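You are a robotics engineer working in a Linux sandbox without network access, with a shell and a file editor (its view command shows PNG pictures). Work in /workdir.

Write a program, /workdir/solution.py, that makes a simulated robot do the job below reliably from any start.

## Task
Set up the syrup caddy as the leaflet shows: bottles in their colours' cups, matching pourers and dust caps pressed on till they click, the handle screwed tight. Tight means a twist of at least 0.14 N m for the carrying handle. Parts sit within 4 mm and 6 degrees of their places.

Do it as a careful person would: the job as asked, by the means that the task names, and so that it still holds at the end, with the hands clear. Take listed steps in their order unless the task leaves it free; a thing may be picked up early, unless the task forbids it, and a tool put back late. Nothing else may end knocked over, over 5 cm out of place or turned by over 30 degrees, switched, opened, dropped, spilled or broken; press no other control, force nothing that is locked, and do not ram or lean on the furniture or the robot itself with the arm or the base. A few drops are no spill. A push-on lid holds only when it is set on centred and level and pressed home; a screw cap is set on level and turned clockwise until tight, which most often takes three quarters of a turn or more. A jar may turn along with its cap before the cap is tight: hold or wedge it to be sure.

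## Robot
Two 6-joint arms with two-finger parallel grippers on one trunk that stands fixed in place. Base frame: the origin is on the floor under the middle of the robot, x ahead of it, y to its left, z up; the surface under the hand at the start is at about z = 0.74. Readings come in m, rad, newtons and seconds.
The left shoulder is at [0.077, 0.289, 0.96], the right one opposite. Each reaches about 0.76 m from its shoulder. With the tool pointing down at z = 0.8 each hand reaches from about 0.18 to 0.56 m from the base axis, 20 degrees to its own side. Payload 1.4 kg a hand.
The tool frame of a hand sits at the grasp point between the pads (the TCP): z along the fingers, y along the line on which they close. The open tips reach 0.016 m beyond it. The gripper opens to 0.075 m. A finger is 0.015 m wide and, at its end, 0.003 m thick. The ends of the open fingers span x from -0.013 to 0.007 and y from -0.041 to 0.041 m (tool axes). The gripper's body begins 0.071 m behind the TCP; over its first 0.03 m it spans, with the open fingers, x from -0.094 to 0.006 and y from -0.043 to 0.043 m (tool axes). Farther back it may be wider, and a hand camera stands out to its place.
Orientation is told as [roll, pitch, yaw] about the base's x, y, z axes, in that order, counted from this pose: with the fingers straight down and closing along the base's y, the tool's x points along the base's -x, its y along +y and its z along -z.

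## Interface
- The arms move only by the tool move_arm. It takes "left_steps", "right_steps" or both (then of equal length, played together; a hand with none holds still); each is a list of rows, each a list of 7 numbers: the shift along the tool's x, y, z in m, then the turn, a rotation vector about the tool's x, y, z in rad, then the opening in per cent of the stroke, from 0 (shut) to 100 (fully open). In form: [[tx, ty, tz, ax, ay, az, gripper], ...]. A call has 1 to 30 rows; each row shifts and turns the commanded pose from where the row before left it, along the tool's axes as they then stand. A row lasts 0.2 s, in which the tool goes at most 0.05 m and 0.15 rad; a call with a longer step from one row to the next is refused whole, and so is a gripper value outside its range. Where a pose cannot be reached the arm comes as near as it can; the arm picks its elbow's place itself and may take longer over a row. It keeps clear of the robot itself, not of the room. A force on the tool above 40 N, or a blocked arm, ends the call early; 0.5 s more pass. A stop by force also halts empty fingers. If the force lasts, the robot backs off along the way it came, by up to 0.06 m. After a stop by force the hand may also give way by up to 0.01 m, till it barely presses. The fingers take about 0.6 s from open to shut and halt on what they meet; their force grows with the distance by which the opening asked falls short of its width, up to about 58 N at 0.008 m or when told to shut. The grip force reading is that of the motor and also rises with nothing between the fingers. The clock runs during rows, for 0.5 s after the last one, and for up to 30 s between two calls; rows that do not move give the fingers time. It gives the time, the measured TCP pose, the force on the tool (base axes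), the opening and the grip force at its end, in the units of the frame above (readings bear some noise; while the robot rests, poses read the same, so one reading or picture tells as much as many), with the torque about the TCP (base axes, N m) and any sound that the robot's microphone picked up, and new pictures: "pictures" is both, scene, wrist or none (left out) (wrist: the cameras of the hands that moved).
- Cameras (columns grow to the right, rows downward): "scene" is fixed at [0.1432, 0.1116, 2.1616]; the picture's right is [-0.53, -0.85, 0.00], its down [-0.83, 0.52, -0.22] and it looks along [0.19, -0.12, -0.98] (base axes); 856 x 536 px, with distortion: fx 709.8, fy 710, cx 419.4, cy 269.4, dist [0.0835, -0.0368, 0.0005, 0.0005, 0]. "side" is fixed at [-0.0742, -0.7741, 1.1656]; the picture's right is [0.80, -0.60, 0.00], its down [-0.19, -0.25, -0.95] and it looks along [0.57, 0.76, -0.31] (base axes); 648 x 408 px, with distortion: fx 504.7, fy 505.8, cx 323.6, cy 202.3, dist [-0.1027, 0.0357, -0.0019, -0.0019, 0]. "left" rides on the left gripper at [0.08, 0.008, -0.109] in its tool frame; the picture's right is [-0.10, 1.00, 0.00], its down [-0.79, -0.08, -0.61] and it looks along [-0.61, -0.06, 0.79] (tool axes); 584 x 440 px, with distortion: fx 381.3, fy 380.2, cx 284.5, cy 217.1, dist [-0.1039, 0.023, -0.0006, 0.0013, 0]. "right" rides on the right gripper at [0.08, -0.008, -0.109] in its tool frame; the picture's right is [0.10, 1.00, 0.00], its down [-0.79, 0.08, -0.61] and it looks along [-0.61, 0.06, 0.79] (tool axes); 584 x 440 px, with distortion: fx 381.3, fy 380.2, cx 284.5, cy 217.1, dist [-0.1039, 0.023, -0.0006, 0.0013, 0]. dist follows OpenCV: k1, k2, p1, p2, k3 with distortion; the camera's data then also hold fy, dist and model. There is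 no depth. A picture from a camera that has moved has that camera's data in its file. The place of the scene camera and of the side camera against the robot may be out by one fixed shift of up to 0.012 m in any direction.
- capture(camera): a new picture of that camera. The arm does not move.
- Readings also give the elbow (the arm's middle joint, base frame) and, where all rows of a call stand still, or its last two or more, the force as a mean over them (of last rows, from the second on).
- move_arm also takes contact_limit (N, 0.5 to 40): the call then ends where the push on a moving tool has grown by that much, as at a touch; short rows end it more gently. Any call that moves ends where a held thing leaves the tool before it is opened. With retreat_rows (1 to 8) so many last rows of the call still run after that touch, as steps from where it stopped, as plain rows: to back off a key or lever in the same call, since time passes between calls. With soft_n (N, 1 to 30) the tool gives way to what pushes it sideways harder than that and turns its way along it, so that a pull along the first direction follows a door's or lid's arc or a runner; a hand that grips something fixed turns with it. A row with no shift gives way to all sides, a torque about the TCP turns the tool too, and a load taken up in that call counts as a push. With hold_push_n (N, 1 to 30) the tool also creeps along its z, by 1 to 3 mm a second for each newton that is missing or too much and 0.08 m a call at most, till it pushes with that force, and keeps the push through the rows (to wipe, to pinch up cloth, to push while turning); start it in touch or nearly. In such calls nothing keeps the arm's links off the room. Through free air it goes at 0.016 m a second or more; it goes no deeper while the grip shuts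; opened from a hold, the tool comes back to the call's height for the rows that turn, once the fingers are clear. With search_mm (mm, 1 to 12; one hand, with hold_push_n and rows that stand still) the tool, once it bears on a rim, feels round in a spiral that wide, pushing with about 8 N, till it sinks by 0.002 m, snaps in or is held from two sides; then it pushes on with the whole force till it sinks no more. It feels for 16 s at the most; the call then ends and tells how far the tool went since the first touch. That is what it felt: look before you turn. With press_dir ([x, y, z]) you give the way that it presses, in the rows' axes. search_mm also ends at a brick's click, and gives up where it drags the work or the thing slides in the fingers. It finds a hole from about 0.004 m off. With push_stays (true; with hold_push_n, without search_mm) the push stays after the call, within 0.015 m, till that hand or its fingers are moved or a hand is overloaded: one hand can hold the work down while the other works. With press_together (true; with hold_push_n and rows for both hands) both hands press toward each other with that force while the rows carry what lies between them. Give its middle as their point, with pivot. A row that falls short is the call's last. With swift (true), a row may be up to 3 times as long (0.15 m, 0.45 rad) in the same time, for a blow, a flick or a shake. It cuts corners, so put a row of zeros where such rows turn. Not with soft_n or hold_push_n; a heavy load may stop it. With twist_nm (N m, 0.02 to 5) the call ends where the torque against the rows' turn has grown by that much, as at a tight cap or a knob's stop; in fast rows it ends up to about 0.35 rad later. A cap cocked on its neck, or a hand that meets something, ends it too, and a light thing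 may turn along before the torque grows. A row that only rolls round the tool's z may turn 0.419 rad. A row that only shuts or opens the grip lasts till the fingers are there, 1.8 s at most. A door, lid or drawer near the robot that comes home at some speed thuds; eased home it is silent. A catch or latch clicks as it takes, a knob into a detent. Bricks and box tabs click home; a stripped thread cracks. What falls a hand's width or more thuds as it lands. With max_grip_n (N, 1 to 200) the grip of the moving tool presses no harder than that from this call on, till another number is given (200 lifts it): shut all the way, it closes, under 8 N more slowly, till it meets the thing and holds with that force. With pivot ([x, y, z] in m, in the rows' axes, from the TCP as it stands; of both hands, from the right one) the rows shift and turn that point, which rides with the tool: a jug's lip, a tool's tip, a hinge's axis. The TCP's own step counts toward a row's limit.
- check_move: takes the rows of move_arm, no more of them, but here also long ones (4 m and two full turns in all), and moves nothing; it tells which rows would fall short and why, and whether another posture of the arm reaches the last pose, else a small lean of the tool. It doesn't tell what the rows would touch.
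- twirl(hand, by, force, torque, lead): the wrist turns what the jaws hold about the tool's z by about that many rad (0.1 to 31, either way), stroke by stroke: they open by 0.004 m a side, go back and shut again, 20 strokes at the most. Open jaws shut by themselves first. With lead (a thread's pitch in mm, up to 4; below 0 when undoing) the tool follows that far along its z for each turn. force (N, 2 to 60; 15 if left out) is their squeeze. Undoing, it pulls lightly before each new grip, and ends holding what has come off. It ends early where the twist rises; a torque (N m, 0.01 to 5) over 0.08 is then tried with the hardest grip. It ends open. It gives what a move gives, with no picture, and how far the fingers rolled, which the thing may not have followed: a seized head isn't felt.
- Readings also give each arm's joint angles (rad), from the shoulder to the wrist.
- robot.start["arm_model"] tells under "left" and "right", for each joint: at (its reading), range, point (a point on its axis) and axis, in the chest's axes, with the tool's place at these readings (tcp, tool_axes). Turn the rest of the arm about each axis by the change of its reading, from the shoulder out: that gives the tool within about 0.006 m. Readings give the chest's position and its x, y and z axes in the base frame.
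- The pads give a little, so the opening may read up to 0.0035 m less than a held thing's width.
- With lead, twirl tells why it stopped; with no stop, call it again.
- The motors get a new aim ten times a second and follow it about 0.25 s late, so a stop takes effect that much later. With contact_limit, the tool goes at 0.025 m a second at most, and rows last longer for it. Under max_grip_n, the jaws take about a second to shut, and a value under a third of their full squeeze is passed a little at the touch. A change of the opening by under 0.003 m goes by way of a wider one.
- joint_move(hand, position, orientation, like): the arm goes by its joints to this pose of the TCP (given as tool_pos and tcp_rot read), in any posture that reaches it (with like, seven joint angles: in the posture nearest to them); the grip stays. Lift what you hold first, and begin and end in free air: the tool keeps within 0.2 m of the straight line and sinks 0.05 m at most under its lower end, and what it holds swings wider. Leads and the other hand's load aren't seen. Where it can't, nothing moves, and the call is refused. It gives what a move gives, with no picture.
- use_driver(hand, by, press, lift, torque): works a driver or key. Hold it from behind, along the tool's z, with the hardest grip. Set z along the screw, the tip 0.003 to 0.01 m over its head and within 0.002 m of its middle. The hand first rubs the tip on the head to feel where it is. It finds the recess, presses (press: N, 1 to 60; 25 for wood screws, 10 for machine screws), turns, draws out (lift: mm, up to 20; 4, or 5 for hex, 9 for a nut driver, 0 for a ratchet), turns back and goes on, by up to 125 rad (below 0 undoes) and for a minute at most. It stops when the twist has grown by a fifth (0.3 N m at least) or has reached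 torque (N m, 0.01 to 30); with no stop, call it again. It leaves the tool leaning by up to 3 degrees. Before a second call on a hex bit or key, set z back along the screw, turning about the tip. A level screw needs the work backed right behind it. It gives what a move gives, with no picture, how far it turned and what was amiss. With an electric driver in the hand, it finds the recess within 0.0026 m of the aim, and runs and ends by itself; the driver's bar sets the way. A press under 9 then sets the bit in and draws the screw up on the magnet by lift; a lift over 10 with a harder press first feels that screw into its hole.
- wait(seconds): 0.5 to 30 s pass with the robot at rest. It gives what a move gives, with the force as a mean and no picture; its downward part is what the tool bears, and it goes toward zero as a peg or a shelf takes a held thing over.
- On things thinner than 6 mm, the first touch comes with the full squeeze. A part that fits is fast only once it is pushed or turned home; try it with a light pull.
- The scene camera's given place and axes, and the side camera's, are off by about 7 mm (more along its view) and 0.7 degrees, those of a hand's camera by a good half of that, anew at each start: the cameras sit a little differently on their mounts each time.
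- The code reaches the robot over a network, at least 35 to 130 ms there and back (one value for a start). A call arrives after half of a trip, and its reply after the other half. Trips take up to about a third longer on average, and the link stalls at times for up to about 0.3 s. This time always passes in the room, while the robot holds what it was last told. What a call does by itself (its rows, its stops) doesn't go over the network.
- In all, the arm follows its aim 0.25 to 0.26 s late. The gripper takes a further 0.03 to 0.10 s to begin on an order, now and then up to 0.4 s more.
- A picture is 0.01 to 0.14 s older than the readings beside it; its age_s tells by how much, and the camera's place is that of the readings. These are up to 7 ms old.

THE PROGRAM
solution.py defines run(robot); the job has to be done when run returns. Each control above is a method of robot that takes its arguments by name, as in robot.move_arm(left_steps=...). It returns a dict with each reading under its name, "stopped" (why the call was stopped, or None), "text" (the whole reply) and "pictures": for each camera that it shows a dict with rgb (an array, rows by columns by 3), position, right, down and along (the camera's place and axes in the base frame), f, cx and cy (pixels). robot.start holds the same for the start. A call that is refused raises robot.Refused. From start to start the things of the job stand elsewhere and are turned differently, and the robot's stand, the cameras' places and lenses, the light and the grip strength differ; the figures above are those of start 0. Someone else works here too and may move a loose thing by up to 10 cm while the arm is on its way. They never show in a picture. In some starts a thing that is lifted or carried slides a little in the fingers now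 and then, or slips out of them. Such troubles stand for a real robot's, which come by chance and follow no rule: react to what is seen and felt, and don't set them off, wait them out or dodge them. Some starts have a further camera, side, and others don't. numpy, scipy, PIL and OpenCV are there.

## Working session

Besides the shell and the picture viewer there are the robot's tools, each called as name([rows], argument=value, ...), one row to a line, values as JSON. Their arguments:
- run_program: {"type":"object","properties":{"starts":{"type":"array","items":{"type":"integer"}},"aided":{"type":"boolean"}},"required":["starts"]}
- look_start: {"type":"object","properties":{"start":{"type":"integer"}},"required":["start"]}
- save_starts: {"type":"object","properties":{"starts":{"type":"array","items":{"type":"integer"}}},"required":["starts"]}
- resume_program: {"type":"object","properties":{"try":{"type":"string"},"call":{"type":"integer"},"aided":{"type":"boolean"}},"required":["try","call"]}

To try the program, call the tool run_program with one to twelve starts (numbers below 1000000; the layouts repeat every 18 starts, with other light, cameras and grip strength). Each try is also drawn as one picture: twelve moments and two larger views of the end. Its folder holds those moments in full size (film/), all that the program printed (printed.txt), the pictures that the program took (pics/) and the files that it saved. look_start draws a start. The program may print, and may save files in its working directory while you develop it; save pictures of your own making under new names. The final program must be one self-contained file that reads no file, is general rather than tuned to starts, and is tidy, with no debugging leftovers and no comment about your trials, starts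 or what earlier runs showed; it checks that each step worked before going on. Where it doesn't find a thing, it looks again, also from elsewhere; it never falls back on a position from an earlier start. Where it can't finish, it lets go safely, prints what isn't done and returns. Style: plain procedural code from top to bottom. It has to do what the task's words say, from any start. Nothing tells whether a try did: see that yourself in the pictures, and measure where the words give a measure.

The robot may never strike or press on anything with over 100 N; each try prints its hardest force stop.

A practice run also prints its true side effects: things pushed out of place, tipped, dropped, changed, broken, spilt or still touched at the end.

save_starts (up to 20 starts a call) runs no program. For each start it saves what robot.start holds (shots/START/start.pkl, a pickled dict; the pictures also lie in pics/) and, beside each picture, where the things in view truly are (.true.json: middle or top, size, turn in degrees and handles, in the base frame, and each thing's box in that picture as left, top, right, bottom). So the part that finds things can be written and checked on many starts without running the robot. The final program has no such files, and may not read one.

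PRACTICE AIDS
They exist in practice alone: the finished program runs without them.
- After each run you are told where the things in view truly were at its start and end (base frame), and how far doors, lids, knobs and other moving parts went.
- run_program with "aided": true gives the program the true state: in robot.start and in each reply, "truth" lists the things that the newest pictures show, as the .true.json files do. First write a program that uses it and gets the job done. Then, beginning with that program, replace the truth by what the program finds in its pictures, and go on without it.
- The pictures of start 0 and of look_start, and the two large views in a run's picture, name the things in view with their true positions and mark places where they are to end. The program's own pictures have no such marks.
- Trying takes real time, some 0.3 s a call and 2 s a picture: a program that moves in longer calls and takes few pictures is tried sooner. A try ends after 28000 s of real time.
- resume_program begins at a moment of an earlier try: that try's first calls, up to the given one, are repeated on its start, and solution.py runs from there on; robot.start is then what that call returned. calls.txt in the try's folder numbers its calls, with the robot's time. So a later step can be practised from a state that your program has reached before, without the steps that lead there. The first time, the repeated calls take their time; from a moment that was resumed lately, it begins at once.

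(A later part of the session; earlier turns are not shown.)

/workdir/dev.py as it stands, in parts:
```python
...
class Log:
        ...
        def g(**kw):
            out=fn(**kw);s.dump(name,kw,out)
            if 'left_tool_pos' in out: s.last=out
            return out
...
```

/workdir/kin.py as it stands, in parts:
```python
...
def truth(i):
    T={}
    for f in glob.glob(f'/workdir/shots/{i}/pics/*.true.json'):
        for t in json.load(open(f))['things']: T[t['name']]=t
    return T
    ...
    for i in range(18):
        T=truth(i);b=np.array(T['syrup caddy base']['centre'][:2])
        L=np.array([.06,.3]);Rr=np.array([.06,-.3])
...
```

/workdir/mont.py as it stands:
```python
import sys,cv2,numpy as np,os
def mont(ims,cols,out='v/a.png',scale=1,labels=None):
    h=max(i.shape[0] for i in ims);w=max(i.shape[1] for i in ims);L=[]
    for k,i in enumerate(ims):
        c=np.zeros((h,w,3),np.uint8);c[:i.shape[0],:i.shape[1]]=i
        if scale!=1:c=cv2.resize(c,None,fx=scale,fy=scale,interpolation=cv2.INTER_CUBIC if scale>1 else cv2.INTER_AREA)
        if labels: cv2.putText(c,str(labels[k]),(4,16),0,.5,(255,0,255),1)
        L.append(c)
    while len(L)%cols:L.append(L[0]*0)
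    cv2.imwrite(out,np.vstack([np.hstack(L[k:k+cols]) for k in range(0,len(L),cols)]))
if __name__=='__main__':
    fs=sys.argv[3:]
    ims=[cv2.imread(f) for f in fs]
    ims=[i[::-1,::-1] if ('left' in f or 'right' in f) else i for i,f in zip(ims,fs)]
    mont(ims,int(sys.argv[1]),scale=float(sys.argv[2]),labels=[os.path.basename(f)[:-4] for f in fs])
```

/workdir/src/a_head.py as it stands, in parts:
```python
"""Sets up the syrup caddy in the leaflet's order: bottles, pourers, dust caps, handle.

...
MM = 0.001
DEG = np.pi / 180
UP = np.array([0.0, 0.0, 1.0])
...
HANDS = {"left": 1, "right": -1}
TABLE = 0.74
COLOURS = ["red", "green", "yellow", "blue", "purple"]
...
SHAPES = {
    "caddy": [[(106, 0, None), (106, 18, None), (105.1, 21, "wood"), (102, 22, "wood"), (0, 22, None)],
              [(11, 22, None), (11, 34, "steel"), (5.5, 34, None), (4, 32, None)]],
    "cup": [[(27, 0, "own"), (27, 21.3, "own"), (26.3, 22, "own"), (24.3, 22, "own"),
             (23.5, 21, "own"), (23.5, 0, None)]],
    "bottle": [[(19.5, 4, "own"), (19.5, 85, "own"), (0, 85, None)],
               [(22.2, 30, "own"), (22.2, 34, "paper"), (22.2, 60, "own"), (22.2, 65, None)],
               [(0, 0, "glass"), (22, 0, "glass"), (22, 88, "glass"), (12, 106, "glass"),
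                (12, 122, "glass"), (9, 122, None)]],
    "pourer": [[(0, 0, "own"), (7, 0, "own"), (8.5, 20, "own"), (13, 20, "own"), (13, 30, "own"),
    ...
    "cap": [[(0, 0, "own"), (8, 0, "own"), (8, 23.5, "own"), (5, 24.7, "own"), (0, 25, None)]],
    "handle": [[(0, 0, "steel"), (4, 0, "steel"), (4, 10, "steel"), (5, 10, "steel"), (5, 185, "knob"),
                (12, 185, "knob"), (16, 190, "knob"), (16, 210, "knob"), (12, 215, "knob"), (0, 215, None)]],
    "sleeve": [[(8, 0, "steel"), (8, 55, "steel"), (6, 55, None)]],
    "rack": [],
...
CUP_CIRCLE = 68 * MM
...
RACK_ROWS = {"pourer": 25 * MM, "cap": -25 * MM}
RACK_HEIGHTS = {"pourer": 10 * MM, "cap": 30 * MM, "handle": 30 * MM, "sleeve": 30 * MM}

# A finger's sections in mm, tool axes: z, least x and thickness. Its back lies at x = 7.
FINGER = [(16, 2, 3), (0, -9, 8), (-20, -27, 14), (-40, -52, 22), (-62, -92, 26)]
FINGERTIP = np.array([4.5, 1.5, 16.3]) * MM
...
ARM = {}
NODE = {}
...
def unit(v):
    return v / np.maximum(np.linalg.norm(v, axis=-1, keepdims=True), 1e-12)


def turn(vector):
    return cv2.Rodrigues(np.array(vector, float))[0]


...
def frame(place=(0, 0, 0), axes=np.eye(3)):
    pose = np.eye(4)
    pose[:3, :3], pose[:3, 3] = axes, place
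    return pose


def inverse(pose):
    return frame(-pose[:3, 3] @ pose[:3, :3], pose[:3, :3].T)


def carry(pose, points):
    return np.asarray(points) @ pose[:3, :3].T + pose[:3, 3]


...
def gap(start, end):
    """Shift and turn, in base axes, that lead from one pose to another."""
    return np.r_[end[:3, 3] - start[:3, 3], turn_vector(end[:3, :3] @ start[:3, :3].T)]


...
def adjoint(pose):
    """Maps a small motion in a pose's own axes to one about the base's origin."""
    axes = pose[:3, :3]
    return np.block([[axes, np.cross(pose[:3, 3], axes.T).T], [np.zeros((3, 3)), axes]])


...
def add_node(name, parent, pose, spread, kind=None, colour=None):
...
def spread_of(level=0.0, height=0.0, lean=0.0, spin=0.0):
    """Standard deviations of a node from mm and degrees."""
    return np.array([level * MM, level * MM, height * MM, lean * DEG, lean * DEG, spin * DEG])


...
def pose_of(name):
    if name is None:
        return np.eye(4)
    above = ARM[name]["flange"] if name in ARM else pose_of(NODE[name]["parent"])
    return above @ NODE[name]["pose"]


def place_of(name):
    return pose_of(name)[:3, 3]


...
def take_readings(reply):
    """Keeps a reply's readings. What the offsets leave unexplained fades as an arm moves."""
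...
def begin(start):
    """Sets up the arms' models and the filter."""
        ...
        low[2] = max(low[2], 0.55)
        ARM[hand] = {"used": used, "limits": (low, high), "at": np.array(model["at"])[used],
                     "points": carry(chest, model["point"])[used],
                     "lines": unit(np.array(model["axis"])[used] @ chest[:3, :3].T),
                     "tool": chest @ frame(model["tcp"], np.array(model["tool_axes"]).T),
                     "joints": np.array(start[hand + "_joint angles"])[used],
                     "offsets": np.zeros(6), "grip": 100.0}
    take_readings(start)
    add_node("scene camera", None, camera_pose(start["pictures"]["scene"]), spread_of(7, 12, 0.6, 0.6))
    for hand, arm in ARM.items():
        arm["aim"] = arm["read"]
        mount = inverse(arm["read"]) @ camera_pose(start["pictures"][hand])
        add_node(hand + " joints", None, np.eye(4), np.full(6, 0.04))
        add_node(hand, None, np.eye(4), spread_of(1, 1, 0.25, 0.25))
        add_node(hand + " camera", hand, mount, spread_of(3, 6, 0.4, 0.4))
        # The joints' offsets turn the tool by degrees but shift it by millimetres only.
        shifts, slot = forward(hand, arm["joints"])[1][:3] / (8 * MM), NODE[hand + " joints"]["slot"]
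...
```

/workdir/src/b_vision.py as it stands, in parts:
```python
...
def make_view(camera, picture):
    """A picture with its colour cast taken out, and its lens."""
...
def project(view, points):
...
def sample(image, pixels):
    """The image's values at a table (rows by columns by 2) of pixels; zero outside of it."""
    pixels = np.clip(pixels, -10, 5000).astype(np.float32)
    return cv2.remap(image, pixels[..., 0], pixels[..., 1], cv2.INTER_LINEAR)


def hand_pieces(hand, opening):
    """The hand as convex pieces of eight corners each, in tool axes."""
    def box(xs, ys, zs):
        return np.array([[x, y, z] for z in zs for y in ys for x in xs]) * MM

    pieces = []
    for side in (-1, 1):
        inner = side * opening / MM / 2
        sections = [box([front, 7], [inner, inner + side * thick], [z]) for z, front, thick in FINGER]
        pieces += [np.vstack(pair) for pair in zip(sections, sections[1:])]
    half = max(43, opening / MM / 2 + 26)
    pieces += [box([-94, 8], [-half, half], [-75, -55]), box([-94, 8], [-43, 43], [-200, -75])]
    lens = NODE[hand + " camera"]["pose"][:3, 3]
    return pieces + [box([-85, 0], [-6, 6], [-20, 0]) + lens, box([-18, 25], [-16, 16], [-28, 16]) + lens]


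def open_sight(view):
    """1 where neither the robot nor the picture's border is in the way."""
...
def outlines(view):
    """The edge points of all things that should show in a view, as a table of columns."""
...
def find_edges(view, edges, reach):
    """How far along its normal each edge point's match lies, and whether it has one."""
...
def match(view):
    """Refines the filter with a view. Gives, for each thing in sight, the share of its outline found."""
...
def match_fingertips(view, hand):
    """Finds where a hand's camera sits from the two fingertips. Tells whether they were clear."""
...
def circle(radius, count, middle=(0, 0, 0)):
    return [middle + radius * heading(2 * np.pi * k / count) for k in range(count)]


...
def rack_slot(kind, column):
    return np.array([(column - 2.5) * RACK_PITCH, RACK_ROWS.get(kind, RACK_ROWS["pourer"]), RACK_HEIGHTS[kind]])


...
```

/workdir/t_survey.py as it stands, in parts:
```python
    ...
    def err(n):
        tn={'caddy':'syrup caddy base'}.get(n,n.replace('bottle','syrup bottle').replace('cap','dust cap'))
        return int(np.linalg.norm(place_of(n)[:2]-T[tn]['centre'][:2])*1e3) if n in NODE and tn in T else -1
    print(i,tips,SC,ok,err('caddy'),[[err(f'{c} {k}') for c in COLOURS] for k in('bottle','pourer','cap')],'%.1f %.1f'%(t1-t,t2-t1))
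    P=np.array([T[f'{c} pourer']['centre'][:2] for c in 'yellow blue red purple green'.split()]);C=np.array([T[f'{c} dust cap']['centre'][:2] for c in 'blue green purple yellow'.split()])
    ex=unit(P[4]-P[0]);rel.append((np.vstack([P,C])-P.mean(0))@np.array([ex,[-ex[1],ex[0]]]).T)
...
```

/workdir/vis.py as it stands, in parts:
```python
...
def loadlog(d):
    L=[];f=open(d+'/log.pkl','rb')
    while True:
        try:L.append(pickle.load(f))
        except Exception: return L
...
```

```bash
cd /workdir; sed -i 's/camera_pose(start\["pictures"\]\["scene"\]), spread_of(7, 12, 0.6, 0.6))/camera_pose(start["pictures"]["scene"]), spread_of(11, 15, 0.7, 0.7))/' src/a_head.py; sed -i '/cube = np.array/d' src/b_vision.py
cat > tools.py <<'E'
import pickle,time,sys,glob,copy,os
exec(''.join(open(f).read() for f in sorted(glob.glob('/workdir/src/[a-y]_*.py'))))
from kin import truth
from vis import loadlog
from mont import mont
np.set_printoptions(suppress=True,linewidth=220)
def tname(n): return {'caddy':'syrup caddy base'}.get(n,n.replace('bottle','syrup bottle').replace('cap','dust cap'))
def overlay(v,k=2,flip=True,mask=True):
    im=cv2.resize(np.clip(v['rgb'][...,::-1],0,255).astype(np.uint8),None,fx=k,fy=k,interpolation=cv2.INTER_CUBIC)
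    e=outlines(v)
    if len(e['owner']):
      m,f=find_edges(v,e,2.5)
      for u,ok in zip(e['pixel'],f&(abs(m)<1.5)): cv2.circle(im,(int((u[0]+.5)*k*16-8),int((u[1]+.5)*k*16-8)),14,(255,255,0) if ok else (255,0,255),-1,cv2.LINE_AA,4)
    if mask:
      c,_=cv2.findContours(cv2.resize(open_sight(v),None,fx=k,fy=k,interpolation=0).astype(np.uint8),cv2.RETR_LIST,cv2.CHAIN_APPROX_NONE);cv2.drawContours(im,c,-1,(0,140,255),1)
    return im[::-1,::-1].copy() if flip and v['camera']!='scene camera' else im
def side_view(v,name,r,h0,h1,k=6,prof=True):
    T=pose_of(name);d=T[:3,3]-place_of(v['camera']);s=unit(np.cross(d,T[:3,2]))
    x,h=np.meshgrid(np.arange(-r,r,1/k),np.arange(h1,h0,-1/k));im=np.clip(cv2.remap(v['rgb'],*project(v,T[:3,3]+x[...,None]*MM*s+h[...,None]*MM*T[:3,2]).astype(np.float32).transpose(2,0,1),cv2.INTER_CUBIC)[...,::-1],0,255).astype(np.uint8).copy()
    for hh in range(int(np.ceil(h0/10)*10),h1,10): cv2.line(im,(0,int((h1-hh)*k)),(12,int((h1-hh)*k)),(0,0,255));cv2.putText(im,str(hh),(13,int((h1-hh)*k)+4),0,.4,(0,0,255))
    if prof:
      for p in SHAPES[NODE[name]['kind']]:
        cv2.polylines(im,[np.array([[(r+a)*k,(h1-b)*k] for a,b,_ in p]).astype(np.int32)],False,(255,0,255))
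    return im
def init_truth(i):
    T=truth(i);b=T['syrup caddy base']
    add_node('caddy',None,frame(b['centre'][:2]+[TABLE],turn(UP*(b['yaw']-90)*DEG)),spread_of(.3,0,0,.3),'caddy')
    for cup,c in zip(circle(CUP_CIRCLE,5),COLOURS): add_node(c+' cup','caddy',frame(cup+22*MM*UP),spread_of(),'cup',c)
    for c in COLOURS:
        if c+' syrup bottle' in T: add_node(c+' bottle',None,frame(T[c+' syrup bottle']['centre'][:2]+[TABLE]),spread_of(.3),'bottle',c)
    o={'pourer':'yellow blue red purple green'.split(),'cap':'blue green purple yellow red'.split()}
    P=np.array([T[f'{c} pourer']['centre'] for c in o['pourer']]);d=P[4]-P[0];R=turn(UP*np.arctan2(d[1],d[0]));p=P.mean(0)-R@rack_slot('pourer',2);p[2]=TABLE
    add_node('rack',None,frame(p,R),spread_of(.2,0,0,.15),'rack')
    for k in o:
        for j,c in enumerate(o[k]): add_node(f'{c} {k}','rack',frame(rack_slot(k,j)),spread_of(.1),k,c)
    add_node("sleeve", "rack", frame(rack_slot("sleeve", 5)), spread_of(.1), "sleeve");add_node("handle", "sleeve", np.eye(4), spread_of(0.5, 0.5, 1), "handle")
E
cat > t1.py <<'E'
exec(open('tools.py').read())
L=loadlog('runs/002_start0');s=L[0]['out'];begin(s);init_truth(0)
print([match_fingertips(make_view(h,s['pictures'][h]),h) for h in HANDS]);ims=[];sv=[]
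for e in L:
    take_readings(e['out'])
    for h in HANDS:
        if h in e['out']['pictures']:
            v=make_view(h,e['out']['pictures'][h]);t=time.time();sup=match(v)
            print(e['n'],h,'%.2f'%(time.time()-t),(gap(ARM[h]['read'],pose_of(h))*1e3).round(1),' '.join(f"{n[0]}{n.split()[-1][:3]}{int(x*10)}" for n,x in sorted(sup.items())))
            if e['n'] in(5,62): ims.append(overlay(v,1.5))
            if e['n']==66: sv.append(side_view(v,'red bottle',30,-5,130,5))
            if e['n']==10: sv.append(side_view(v,'blue bottle',30,-5,130,5))
            if e['n']==62: sv+=[side_view(v,'red pourer',18,10,80,9),side_view(v,'purple cap',12,-8,35,14)]
            if e['n']==63: sv+=[side_view(v,'sleeve',20,-10,125,5)]
            if e['n']==64: sv+=[side_view(v,'handle',24,100,235,5)]
mont(ims,2);H=max(i.shape[0] for i in sv);cv2.imwrite('v/b.png',np.hstack([np.pad(i,((0,H-i.shape[0]),(0,2),(0,0))) for i in sv]))
E
python3 t1.py
```

```text
[True, True]
0 left 0.41 [ -1.8  -4.8   0.6   5.2 -36.4   7.6] bbot0 bcap10 bcup7 bpou7 ccad8 gcap10 gcup8 pcup8 rbot3 rcup8 rpou8 ybot4 ycup6 ypou7
0 right 0.29 [ -1.4  -4.3   2.5 -30.2   5.4  23.9] bcap10 gcup7 gpou6 rcap9 ssle1 ycup2 ypou5
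4 left 0.32 [ -2.5  -4.2   3.6   4.  -31.3   9.4] bbot5 bcap10 bcup8 bpou6 ccad8 gbot5 gcup9 pcup8 rcup9 rpou5 ycup8 ypou9
5 left 0.33 [ -2.2  -3.4   4.    2.8 -31.5   9.8] bbot5 bcup8 ccad8 gbot4 gcup8 pcup8 rbot0 rcup9 ycup6 ypou8
6 left 0.33 [ -2.   -3.5   3.    4.6 -25.9  10.4] bbot5 bcup7 ccad9 gcup7 pcup8 rcup8 ycup6
7 left 0.34 [ -1.5  -2.4   2.9   5.2 -22.8  11.1] bbot4 bcup6 ccad9 gcup6 pcup6 rcup8 ycup6
8 left 0.30 [ -0.5  -2.7   0.6   8.2 -26.9   7.9] bbot5 bcup7 ccad0 gcup7 pcup7 rbot4 rcup8 ycup8
9 left 0.31 [ -1.2  -2.9   0.9   0.5 -23.6   9.6] bbot5 bcup7 ccad8 gbot2 gcup9 pcup7 rbot4 rcup9 ycup6
10 left 0.30 [ -1.3  -3.6   1.2  -8.  -25.7   6.8] bbot6 bcup6 ccad9 gbot3 gcup8 pcup7 rbot4 rcup8 ycup6
11 left 0.32 [ -1.8  -2.1   4.2   0.3 -20.3   8.3] bbot5 bcup6 ccad9 gcup6 pcup6 rcup7 ycup7
12 left 0.47 [ -1.1  -1.8   2.5   2.2 -24.3   8.1] bbot5 bcup8 ccad8 gbot5 gcup8 pcup8 rbot0 rcup9 ycup7 ypou8
59 right 0.34 [  1.    0.4   3.3 -30.2 -15.5  21.7] bcap10 bcup4 bpou9 ccad5 gcap10 gcup8 gpou10 pcap10 ppou8 rcap10 rcup7 rpou10 ssle2 ycap10 ycup8 ypou9
60 right 0.29 [  0.6   1.2   2.6 -30.9 -13.7  21.4] bcap10 bpou6 gcap10 gcup6 pcap10 ppou8 rcap10 rpou9 ssle2 ycap10 ycup6 ypou8
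61 right 0.34 [  0.4  -0.3   1.7 -29.4 -13.1  20.5] bcap10 bpou7 gcap10 pcap10 ppou7 rcap10 rpou8 ssle2 ycap10 ycup5 ypou7
62 right 0.32 [ -0.1  -0.5   2.1 -30.9 -11.7  10. ] bcap9 bpou7 ccad8 gcap8 gpou7 hhan0 pcap9 ppou6 rcap9 rpou8 ssle1 ycap9 ycup7 ypou6
63 right 0.26 [ -0.3  -1.5   2.8 -33.2  -3.1   7.1] bpou5 gpou8 hhan0 pcap9 ppou7 rcap10 rpou7 ssle1 ycap9
64 right 0.21 [ -0.7  -1.3   2.4 -30.1  -3.7  -3. ] hhan0
65 right 0.30 [  0.5   2.8   2.6 -26.8 -31.   10.6] bbot5 bcup6 ccad8 gbot0 gcup9 pcup6 rbot5 rcup8 ybot4 ycup6
66 right 0.28 [ -0.2   2.4   1.4 -30.4 -26.1   7.2] bbot5 bcup7 ccad9 gcup8 pcup5 rbot4 rcup8 ycup6
67 right 0.30 [ -0.    2.4   1.5 -29.1 -27.5   6.1] bbot5 bcup6 ccad9 gbot5 gcup7 pcup5 rbot4 rcup7 ycup6
68 right 0.30 [  0.1   2.4   1.5 -28.6 -28.1   5.8] bbot4 bcup7 ccad9 gbot5 gcup8 pcup6 rbot5 rcup8 ycup6
```

View /workdir/v/a.png

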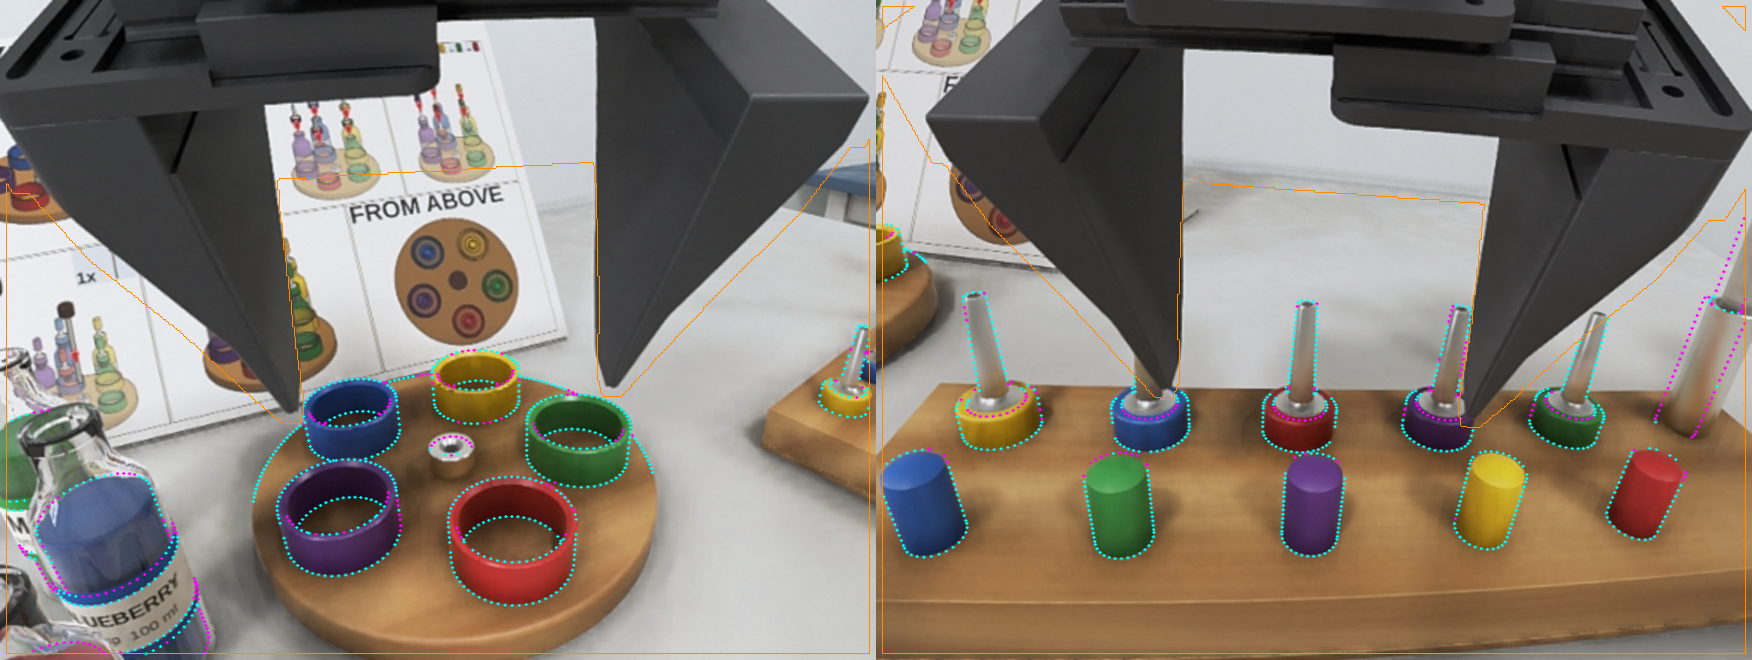

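View /workdir/v/b.png

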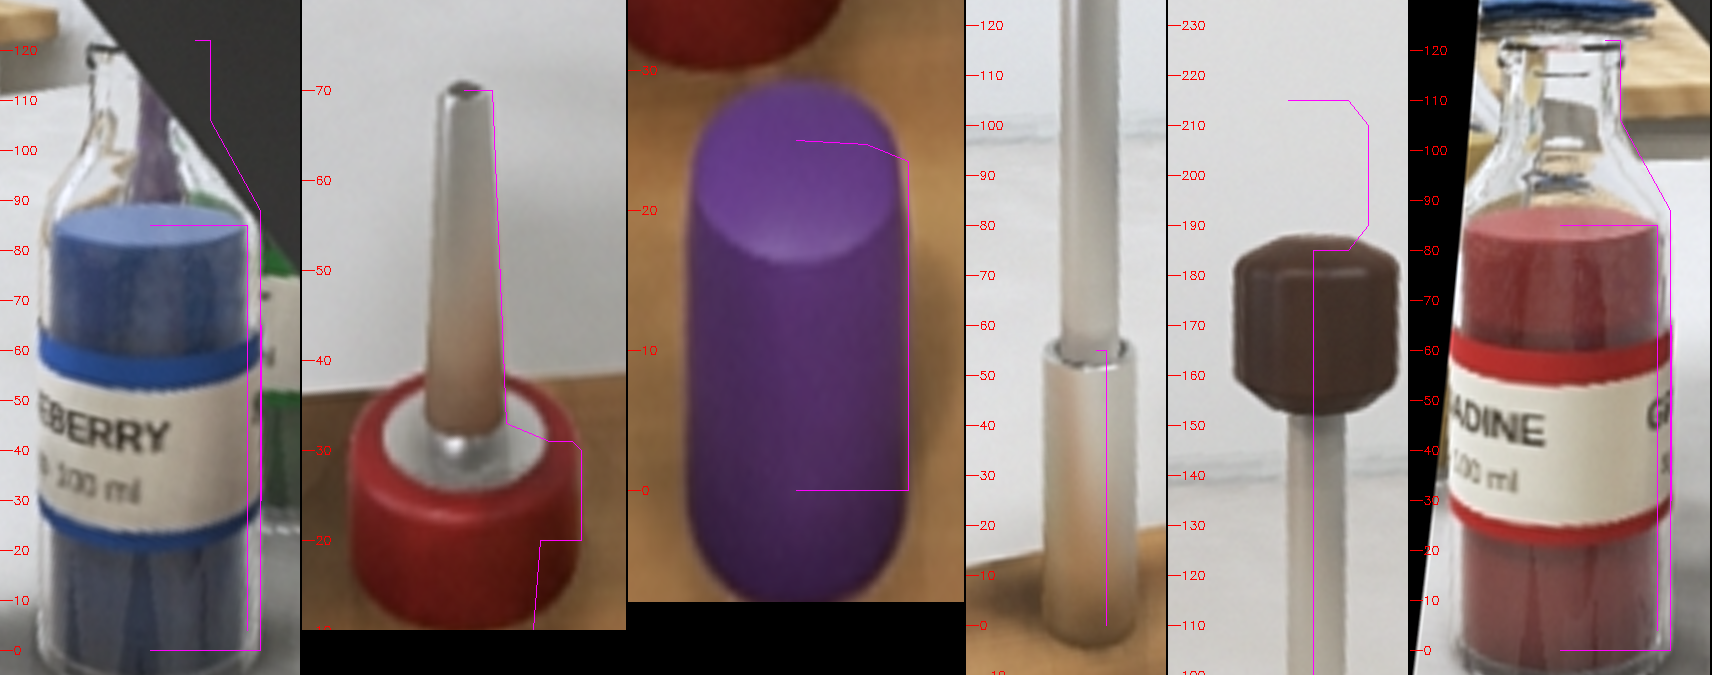

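```bash
cd /workdir; python3 - <<'E'
import re
s=open('src/a_head.py').read()
s=s.replace('''(4, 10, "steel"), (5, 10, "steel"), (5, 185, "knob"),
                (12, 185, "knob"), (16, 190, "knob"), (16, 210, "knob"), (12, 215, "knob"), (0, 215, None)]]''','''(4, 10, "steel"), (6, 10, "steel"), (6, 178, "knob"),
                (10, 178, "knob"), (16.3, 185, "knob"), (16.3, 207, "knob"), (8, 212, "knob"), (0, 212, None)]]''').replace('"handle": 30 * MM','"handle": 5 * MM')
s=s.replace('[(8, 0, "steel"), (8, 55, "steel"), (6, 55, None)]','[(9.3, 25, "steel"), (9.3, 79, "steel"), (7, 79, None)]').replace('"sleeve": 30 * MM','"sleeve": 5 * MM')
s=s.replace('[(22.2, 30, "own"), (22.2, 34, "paper"), (22.2, 60, "own"), (22.2, 65, None)]','[(22.2, 28, "own"), (22.2, 31, "paper"), (22.2, 57, "own"), (22.2, 62.5, None)]')
s=s.replace('(12, 106, "glass"),\n                (12, 122','(11.2, 108, "glass"),\n                (12, 122').replace('(11, 34, "steel"), (5.5, 34, None), (4, 32, None)','(11, 36, "steel"), (5.5, 36, None), (4, 34, None)')
s=s.replace('(0, -9, 8), (-20, -27, 14), (-40, -52, 22)','(0, -9, 6.5), (-20, -27, 11.5), (-40, -52, 19)')
open('src/a_head.py','w').write(s)
s=open('src/b_vision.py').read()
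s=s.replace('[-75, -55]','[-75, -64]').replace('rack_slot("sleeve", 5)','rack_slot("sleeve", 5.08)');open('src/b_vision.py','w').write(s)
s=open('tools.py').read().replace('rack_slot("sleeve", 5)), spread_of(.1)','rack_slot("sleeve", 5.08)), spread_of(1)');open('tools.py','w').write(s)
E
cat >> tools.py <<'E'
def shape_index():
    ix={};n=0
    for k,ps in SHAPES.items():
        for j,p in enumerate(ps): ix[k,j]=n;n+=2*len(p)
    return ix,n+1
def shape_rows(v,sup,reach=3,campri=(1e-3,4e-3)):
    ix,N=shape_index();e=outlines(v)
    if not len(e['owner']): return np.zeros((N,N)),np.zeros(N)
    m,f=find_edges(v,e,reach);names=[n for n in set(e['owner']) if sup.get(n,0)>.3 or n in('handle','sleeve')]
    A=np.zeros((len(m),N+6+2*len(names)));w=f/(1+(m/.7)**2)*np.isin(e['owner'],names)
    A[:,N:N+6]=e['rate']@adjoint(pose_of(v['camera']))*np.repeat(campri,3)
    for q,n in enumerate(names):
        I=np.flatnonzero(e['owner']==n);T=pose_of(n);X=carry(inverse(T),e['point'][I]);g=e['rate'][I,:3]@T[:3,:3];k=NODE[n]['kind']
        rh=np.c_[np.hypot(X[:,0],X[:,1]),X[:,2]]/MM;gr=np.c_[(g[:,:2]*unit(X[:,:2])).sum(1),g[:,2]]*MM;got=np.zeros(len(I),bool)
        if k=='cup': A[I,N-1]=g[:,:2]@unit(NODE[n]['pose'][:2,3])*MM
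        elif k!='caddy': A[I,N+6+2*q:N+8+2*q]=g[:,:2]*.2*MM
        for j,p in enumerate(SHAPES[k]):
            C=np.array([a[:2] for a in p],float)
            for s in range(len(C)-1):
                d=C[s+1]-C[s];t=np.clip((rh-C[s])@d/(d@d),0,1);on=(np.linalg.norm(C[s]+t[:,None]*d-rh,axis=1)<1e-3)&~got;got|=on;o=ix[k,j]+2*s
                A[I[on],o:o+2]=gr[on]*(1-t[on,None]);A[I[on],o+2:o+4]=gr[on]*t[on,None]
    H=A.T@(A*w[:,None]);b=A.T@(w*m);K=np.linalg.inv(H[N:,N:]+np.eye(len(H)-N))
    return H[:N,:N]-H[:N,N:]@K@H[N:,:N],b[:N]-H[:N,N:]@K@b[N:]
def shape_update(H,b,sig=.3,skip=()):
    global CUP_CIRCLE
    ix,N=shape_index();P=np.ones(N)/sig**2;P[-1]=1e8;d=np.linalg.solve(H+np.diag(P),b)
    for (k,j),o in ix.items():
        if k not in skip: SHAPES[k][j]=[(round(float(r+d[o+2*i]*(r>0)),2),round(float(h+d[o+2*i+1]),2),p) for i,(r,h,p) in enumerate(SHAPES[k][j])]
    P[-1]=1;print('cup circle',np.linalg.solve(H+np.diag(P),b)[-1])
def show_shapes():
    for k,ps in SHAPES.items():
        for p in ps: print(k,[a[:2] for a in p])
def colour_stats(v,sup,CS):
    e=outlines(v)
    if not len(e['owner']): return
    hsv=sample(v['hsv'],(e['pixel']-3*e['normal'])[None])[0]
    for n in set(e['owner']):
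        I=(e['owner']==n)&e['coloured']
        if sup.get(n,0)>.3 and I.any(): CS.setdefault((str(e['paint'][I][0]),NODE[n]['kind']),[]).append(hsv[I])
def show_colours(CS):
    for k in sorted(CS):
        a=np.vstack(CS[k]);a[:,0]=(a[:,0]+40)%360-40;print(k,len(a),'h',np.percentile(a[:,0],[3,15,50,85,97]).round(0),'s',np.percentile(a[:,1],[3,15,50,85,97]).round(2),'v',np.percentile(a[:,2],[3,50,97]).round())
E
cat > t2.py <<'E'
exec(open('tools.py').read())
for it in range(3):
  H=0;b=0;CS={}
  for d,i in(('002',0),('003',3),('003',6),('003',12)):
    L=loadlog(f'runs/{d}_start{i}');s=L[0]['out'];begin(s);init_truth(i)
    [match_fingertips(make_view(h,s['pictures'][h]),h) for h in HANDS]
    for e in L[:71]:
      take_readings(e['out'])
      for h in HANDS:
        if h in e['out']['pictures'] and (d=='002' or e['n']%4<2):
            v=make_view(h,e['out']['pictures'][h]);sup=match(v);a,c=shape_rows(v,sup,4-it*.7);H=H+a;b=b+c;colour_stats(v,sup,CS)
    if i==0: print(NODE['sleeve']['pose'][:3,3])
  shape_update(H,b)
show_shapes();show_colours(CS)
E
time python3 t2.py
```

```text
[0.13479688 0.02489763 0.005     ]
cup circle -0.11203327411371075
[0.13468608 0.02489797 0.005     ]
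cup circle -0.10064701498424765
[0.134628   0.02484834 0.005     ]
cup circle -0.06735700228490517
caddy [(106.0, 0.0), (106.0, 18.0), (104.72, 20.92), (102.01, 22.06), (0.0, 22.0)]
caddy [(11.0, 22.0), (11.72, 35.65), (5.9, 35.53), (4.0, 34.0)]
cup [(27.08, -0.14), (27.3, 21.27), (27.09, 21.48), (24.44, 21.34), (23.02, 19.42), (23.32, -0.34)]
bottle [(18.79, 3.59), (19.68, 83.09), (0.0, 85.0)]
bottle [(22.26, 29.06), (22.32, 32.83), (22.22, 59.11), (22.3, 65.24)]
bottle [(0.0, 0.0), (22.0, 0.0), (22.0, 88.0), (11.2, 108.0), (12.0, 122.0), (9.0, 122.0)]
pourer [(0.0, 0.0), (7.0, 0.0), (8.5, 20.0), (12.53, 19.56), (12.6, 30.43), (12.19, 31.2), (8.93, 31.61), (4.72, 33.0), (2.84, 68.86), (0.0, 70.1)]
cap [(0.0, -0.0), (7.87, -0.2), (7.67, 22.33), (4.99, 24.68), (0.0, 25.0)]
handle [(0.0, -0.0), (4.12, -0.01), (3.99, 10.0), (6.03, 9.56), (5.82, 178.02), (9.85, 178.58), (16.53, 184.87), (16.48, 206.98), (7.95, 211.78), (0.0, 212.0)]
sleeve [(9.44, 25.09), (9.32, 78.98), (7.53, 79.21)]
('blue', 'bottle') 4167 h [ 47. 218. 220. 225. 232.] s [0.02 0.1  0.34 0.66 0.7 ] v [ 72. 122. 200.]
('blue', 'cap') 517 h [219. 220. 221. 222. 223.] s [0.51 0.59 0.64 0.67 0.69] v [ 67. 119. 207.]
('blue', 'cup') 3933 h [220. 221. 222. 225. 231.] s [0.34 0.48 0.59 0.65 0.7 ] v [ 50. 114. 180.]
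('blue', 'pourer') 475 h [ 25. 220. 222. 224. 238.] s [0.05 0.35 0.59 0.64 0.66] v [ 43. 104. 179.]
('green', 'bottle') 2279 h [ 65.  98. 115. 123. 128.] s [0.02 0.11 0.25 0.48 0.54] v [ 66. 113. 201.]
('green', 'cap') 363 h [104. 109. 115. 122. 124.] s [0.43 0.48 0.51 0.54 0.56] v [ 47.  90. 168.]
('green', 'cup') 4821 h [ 89. 102. 115. 122. 125.] s [0.34 0.43 0.5  0.57 0.64] v [ 39. 100. 154.]
('green', 'pourer') 175 h [ 35.  91. 109. 120. 123.] s [0.08 0.37 0.49 0.55 0.57] v [ 40.  95. 191.]
('knob', 'handle') 56 h [16. 18. 20. 23. 23.] s [0.24 0.26 0.32 0.38 0.39] v [58. 69. 96.]
('purple', 'bottle') 688 h [ 40. 270. 276. 286. 304.] s [0.01 0.07 0.21 0.48 0.54] v [ 65. 109. 209.]
('purple', 'cap') 263 h [272. 274. 282. 289. 301.] s [0.38 0.43 0.48 0.52 0.53] v [ 49.  82. 146.]
('purple', 'cup') 4707 h [-29. 272. 278. 291. 310.] s [0.28 0.38 0.45 0.54 0.6 ] v [ 30.  86. 146.]
('purple', 'pourer') 215 h [ -3. 269. 285. 296. 311.] s [0.09 0.31 0.44 0.49 0.54] v [ 37.  74. 169.]
('red', 'bottle') 1872 h [  1.   2.   4.  13. 170.] s [0.03 0.21 0.39 0.71 0.74] v [ 82. 131. 211.]
('red', 'cap') 240 h [1. 2. 3. 5. 7.] s [0.66 0.7  0.74 0.77 0.78] v [ 76. 140. 194.]
('red', 'cup') 5618 h [-1.  1.  3.  7. 68.] s [0.49 0.64 0.7  0.81 0.87] v [ 58. 145. 204.]
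('red', 'pourer') 314 h [ 1.  2.  5. 14. 26.] s [0.14 0.48 0.72 0.8  0.83] v [ 68. 126. 193.]
('wood', 'caddy') 2345 h [ 26.  28.  30.  45. 262.] s [0.23 0.42 0.5  0.54 0.6 ] v [ 98. 147. 199.]
('yellow', 'bottle') 832 h [ 38.  40.  43.  48. 119.] s [0.02 0.25 0.49 0.73 0.79] v [ 91. 154. 225.]
('yellow', 'cap') 222 h [40. 41. 43. 49. 51.] s [0.67 0.76 0.81 0.84 0.86] v [106. 164. 232.]
('yellow', 'cup') 4023 h [40. 42. 43. 47. 49.] s [0.59 0.7  0.8  0.89 0.93] v [ 82. 156. 223.]
('yellow', 'pourer') 687 h [38. 42. 43. 46. 49.] s [0.5  0.69 0.83 0.87 0.9 ] v [ 88. 151. 217.]
real	1m29.558s
user	2m43.936s
sys	0m0.421s
```

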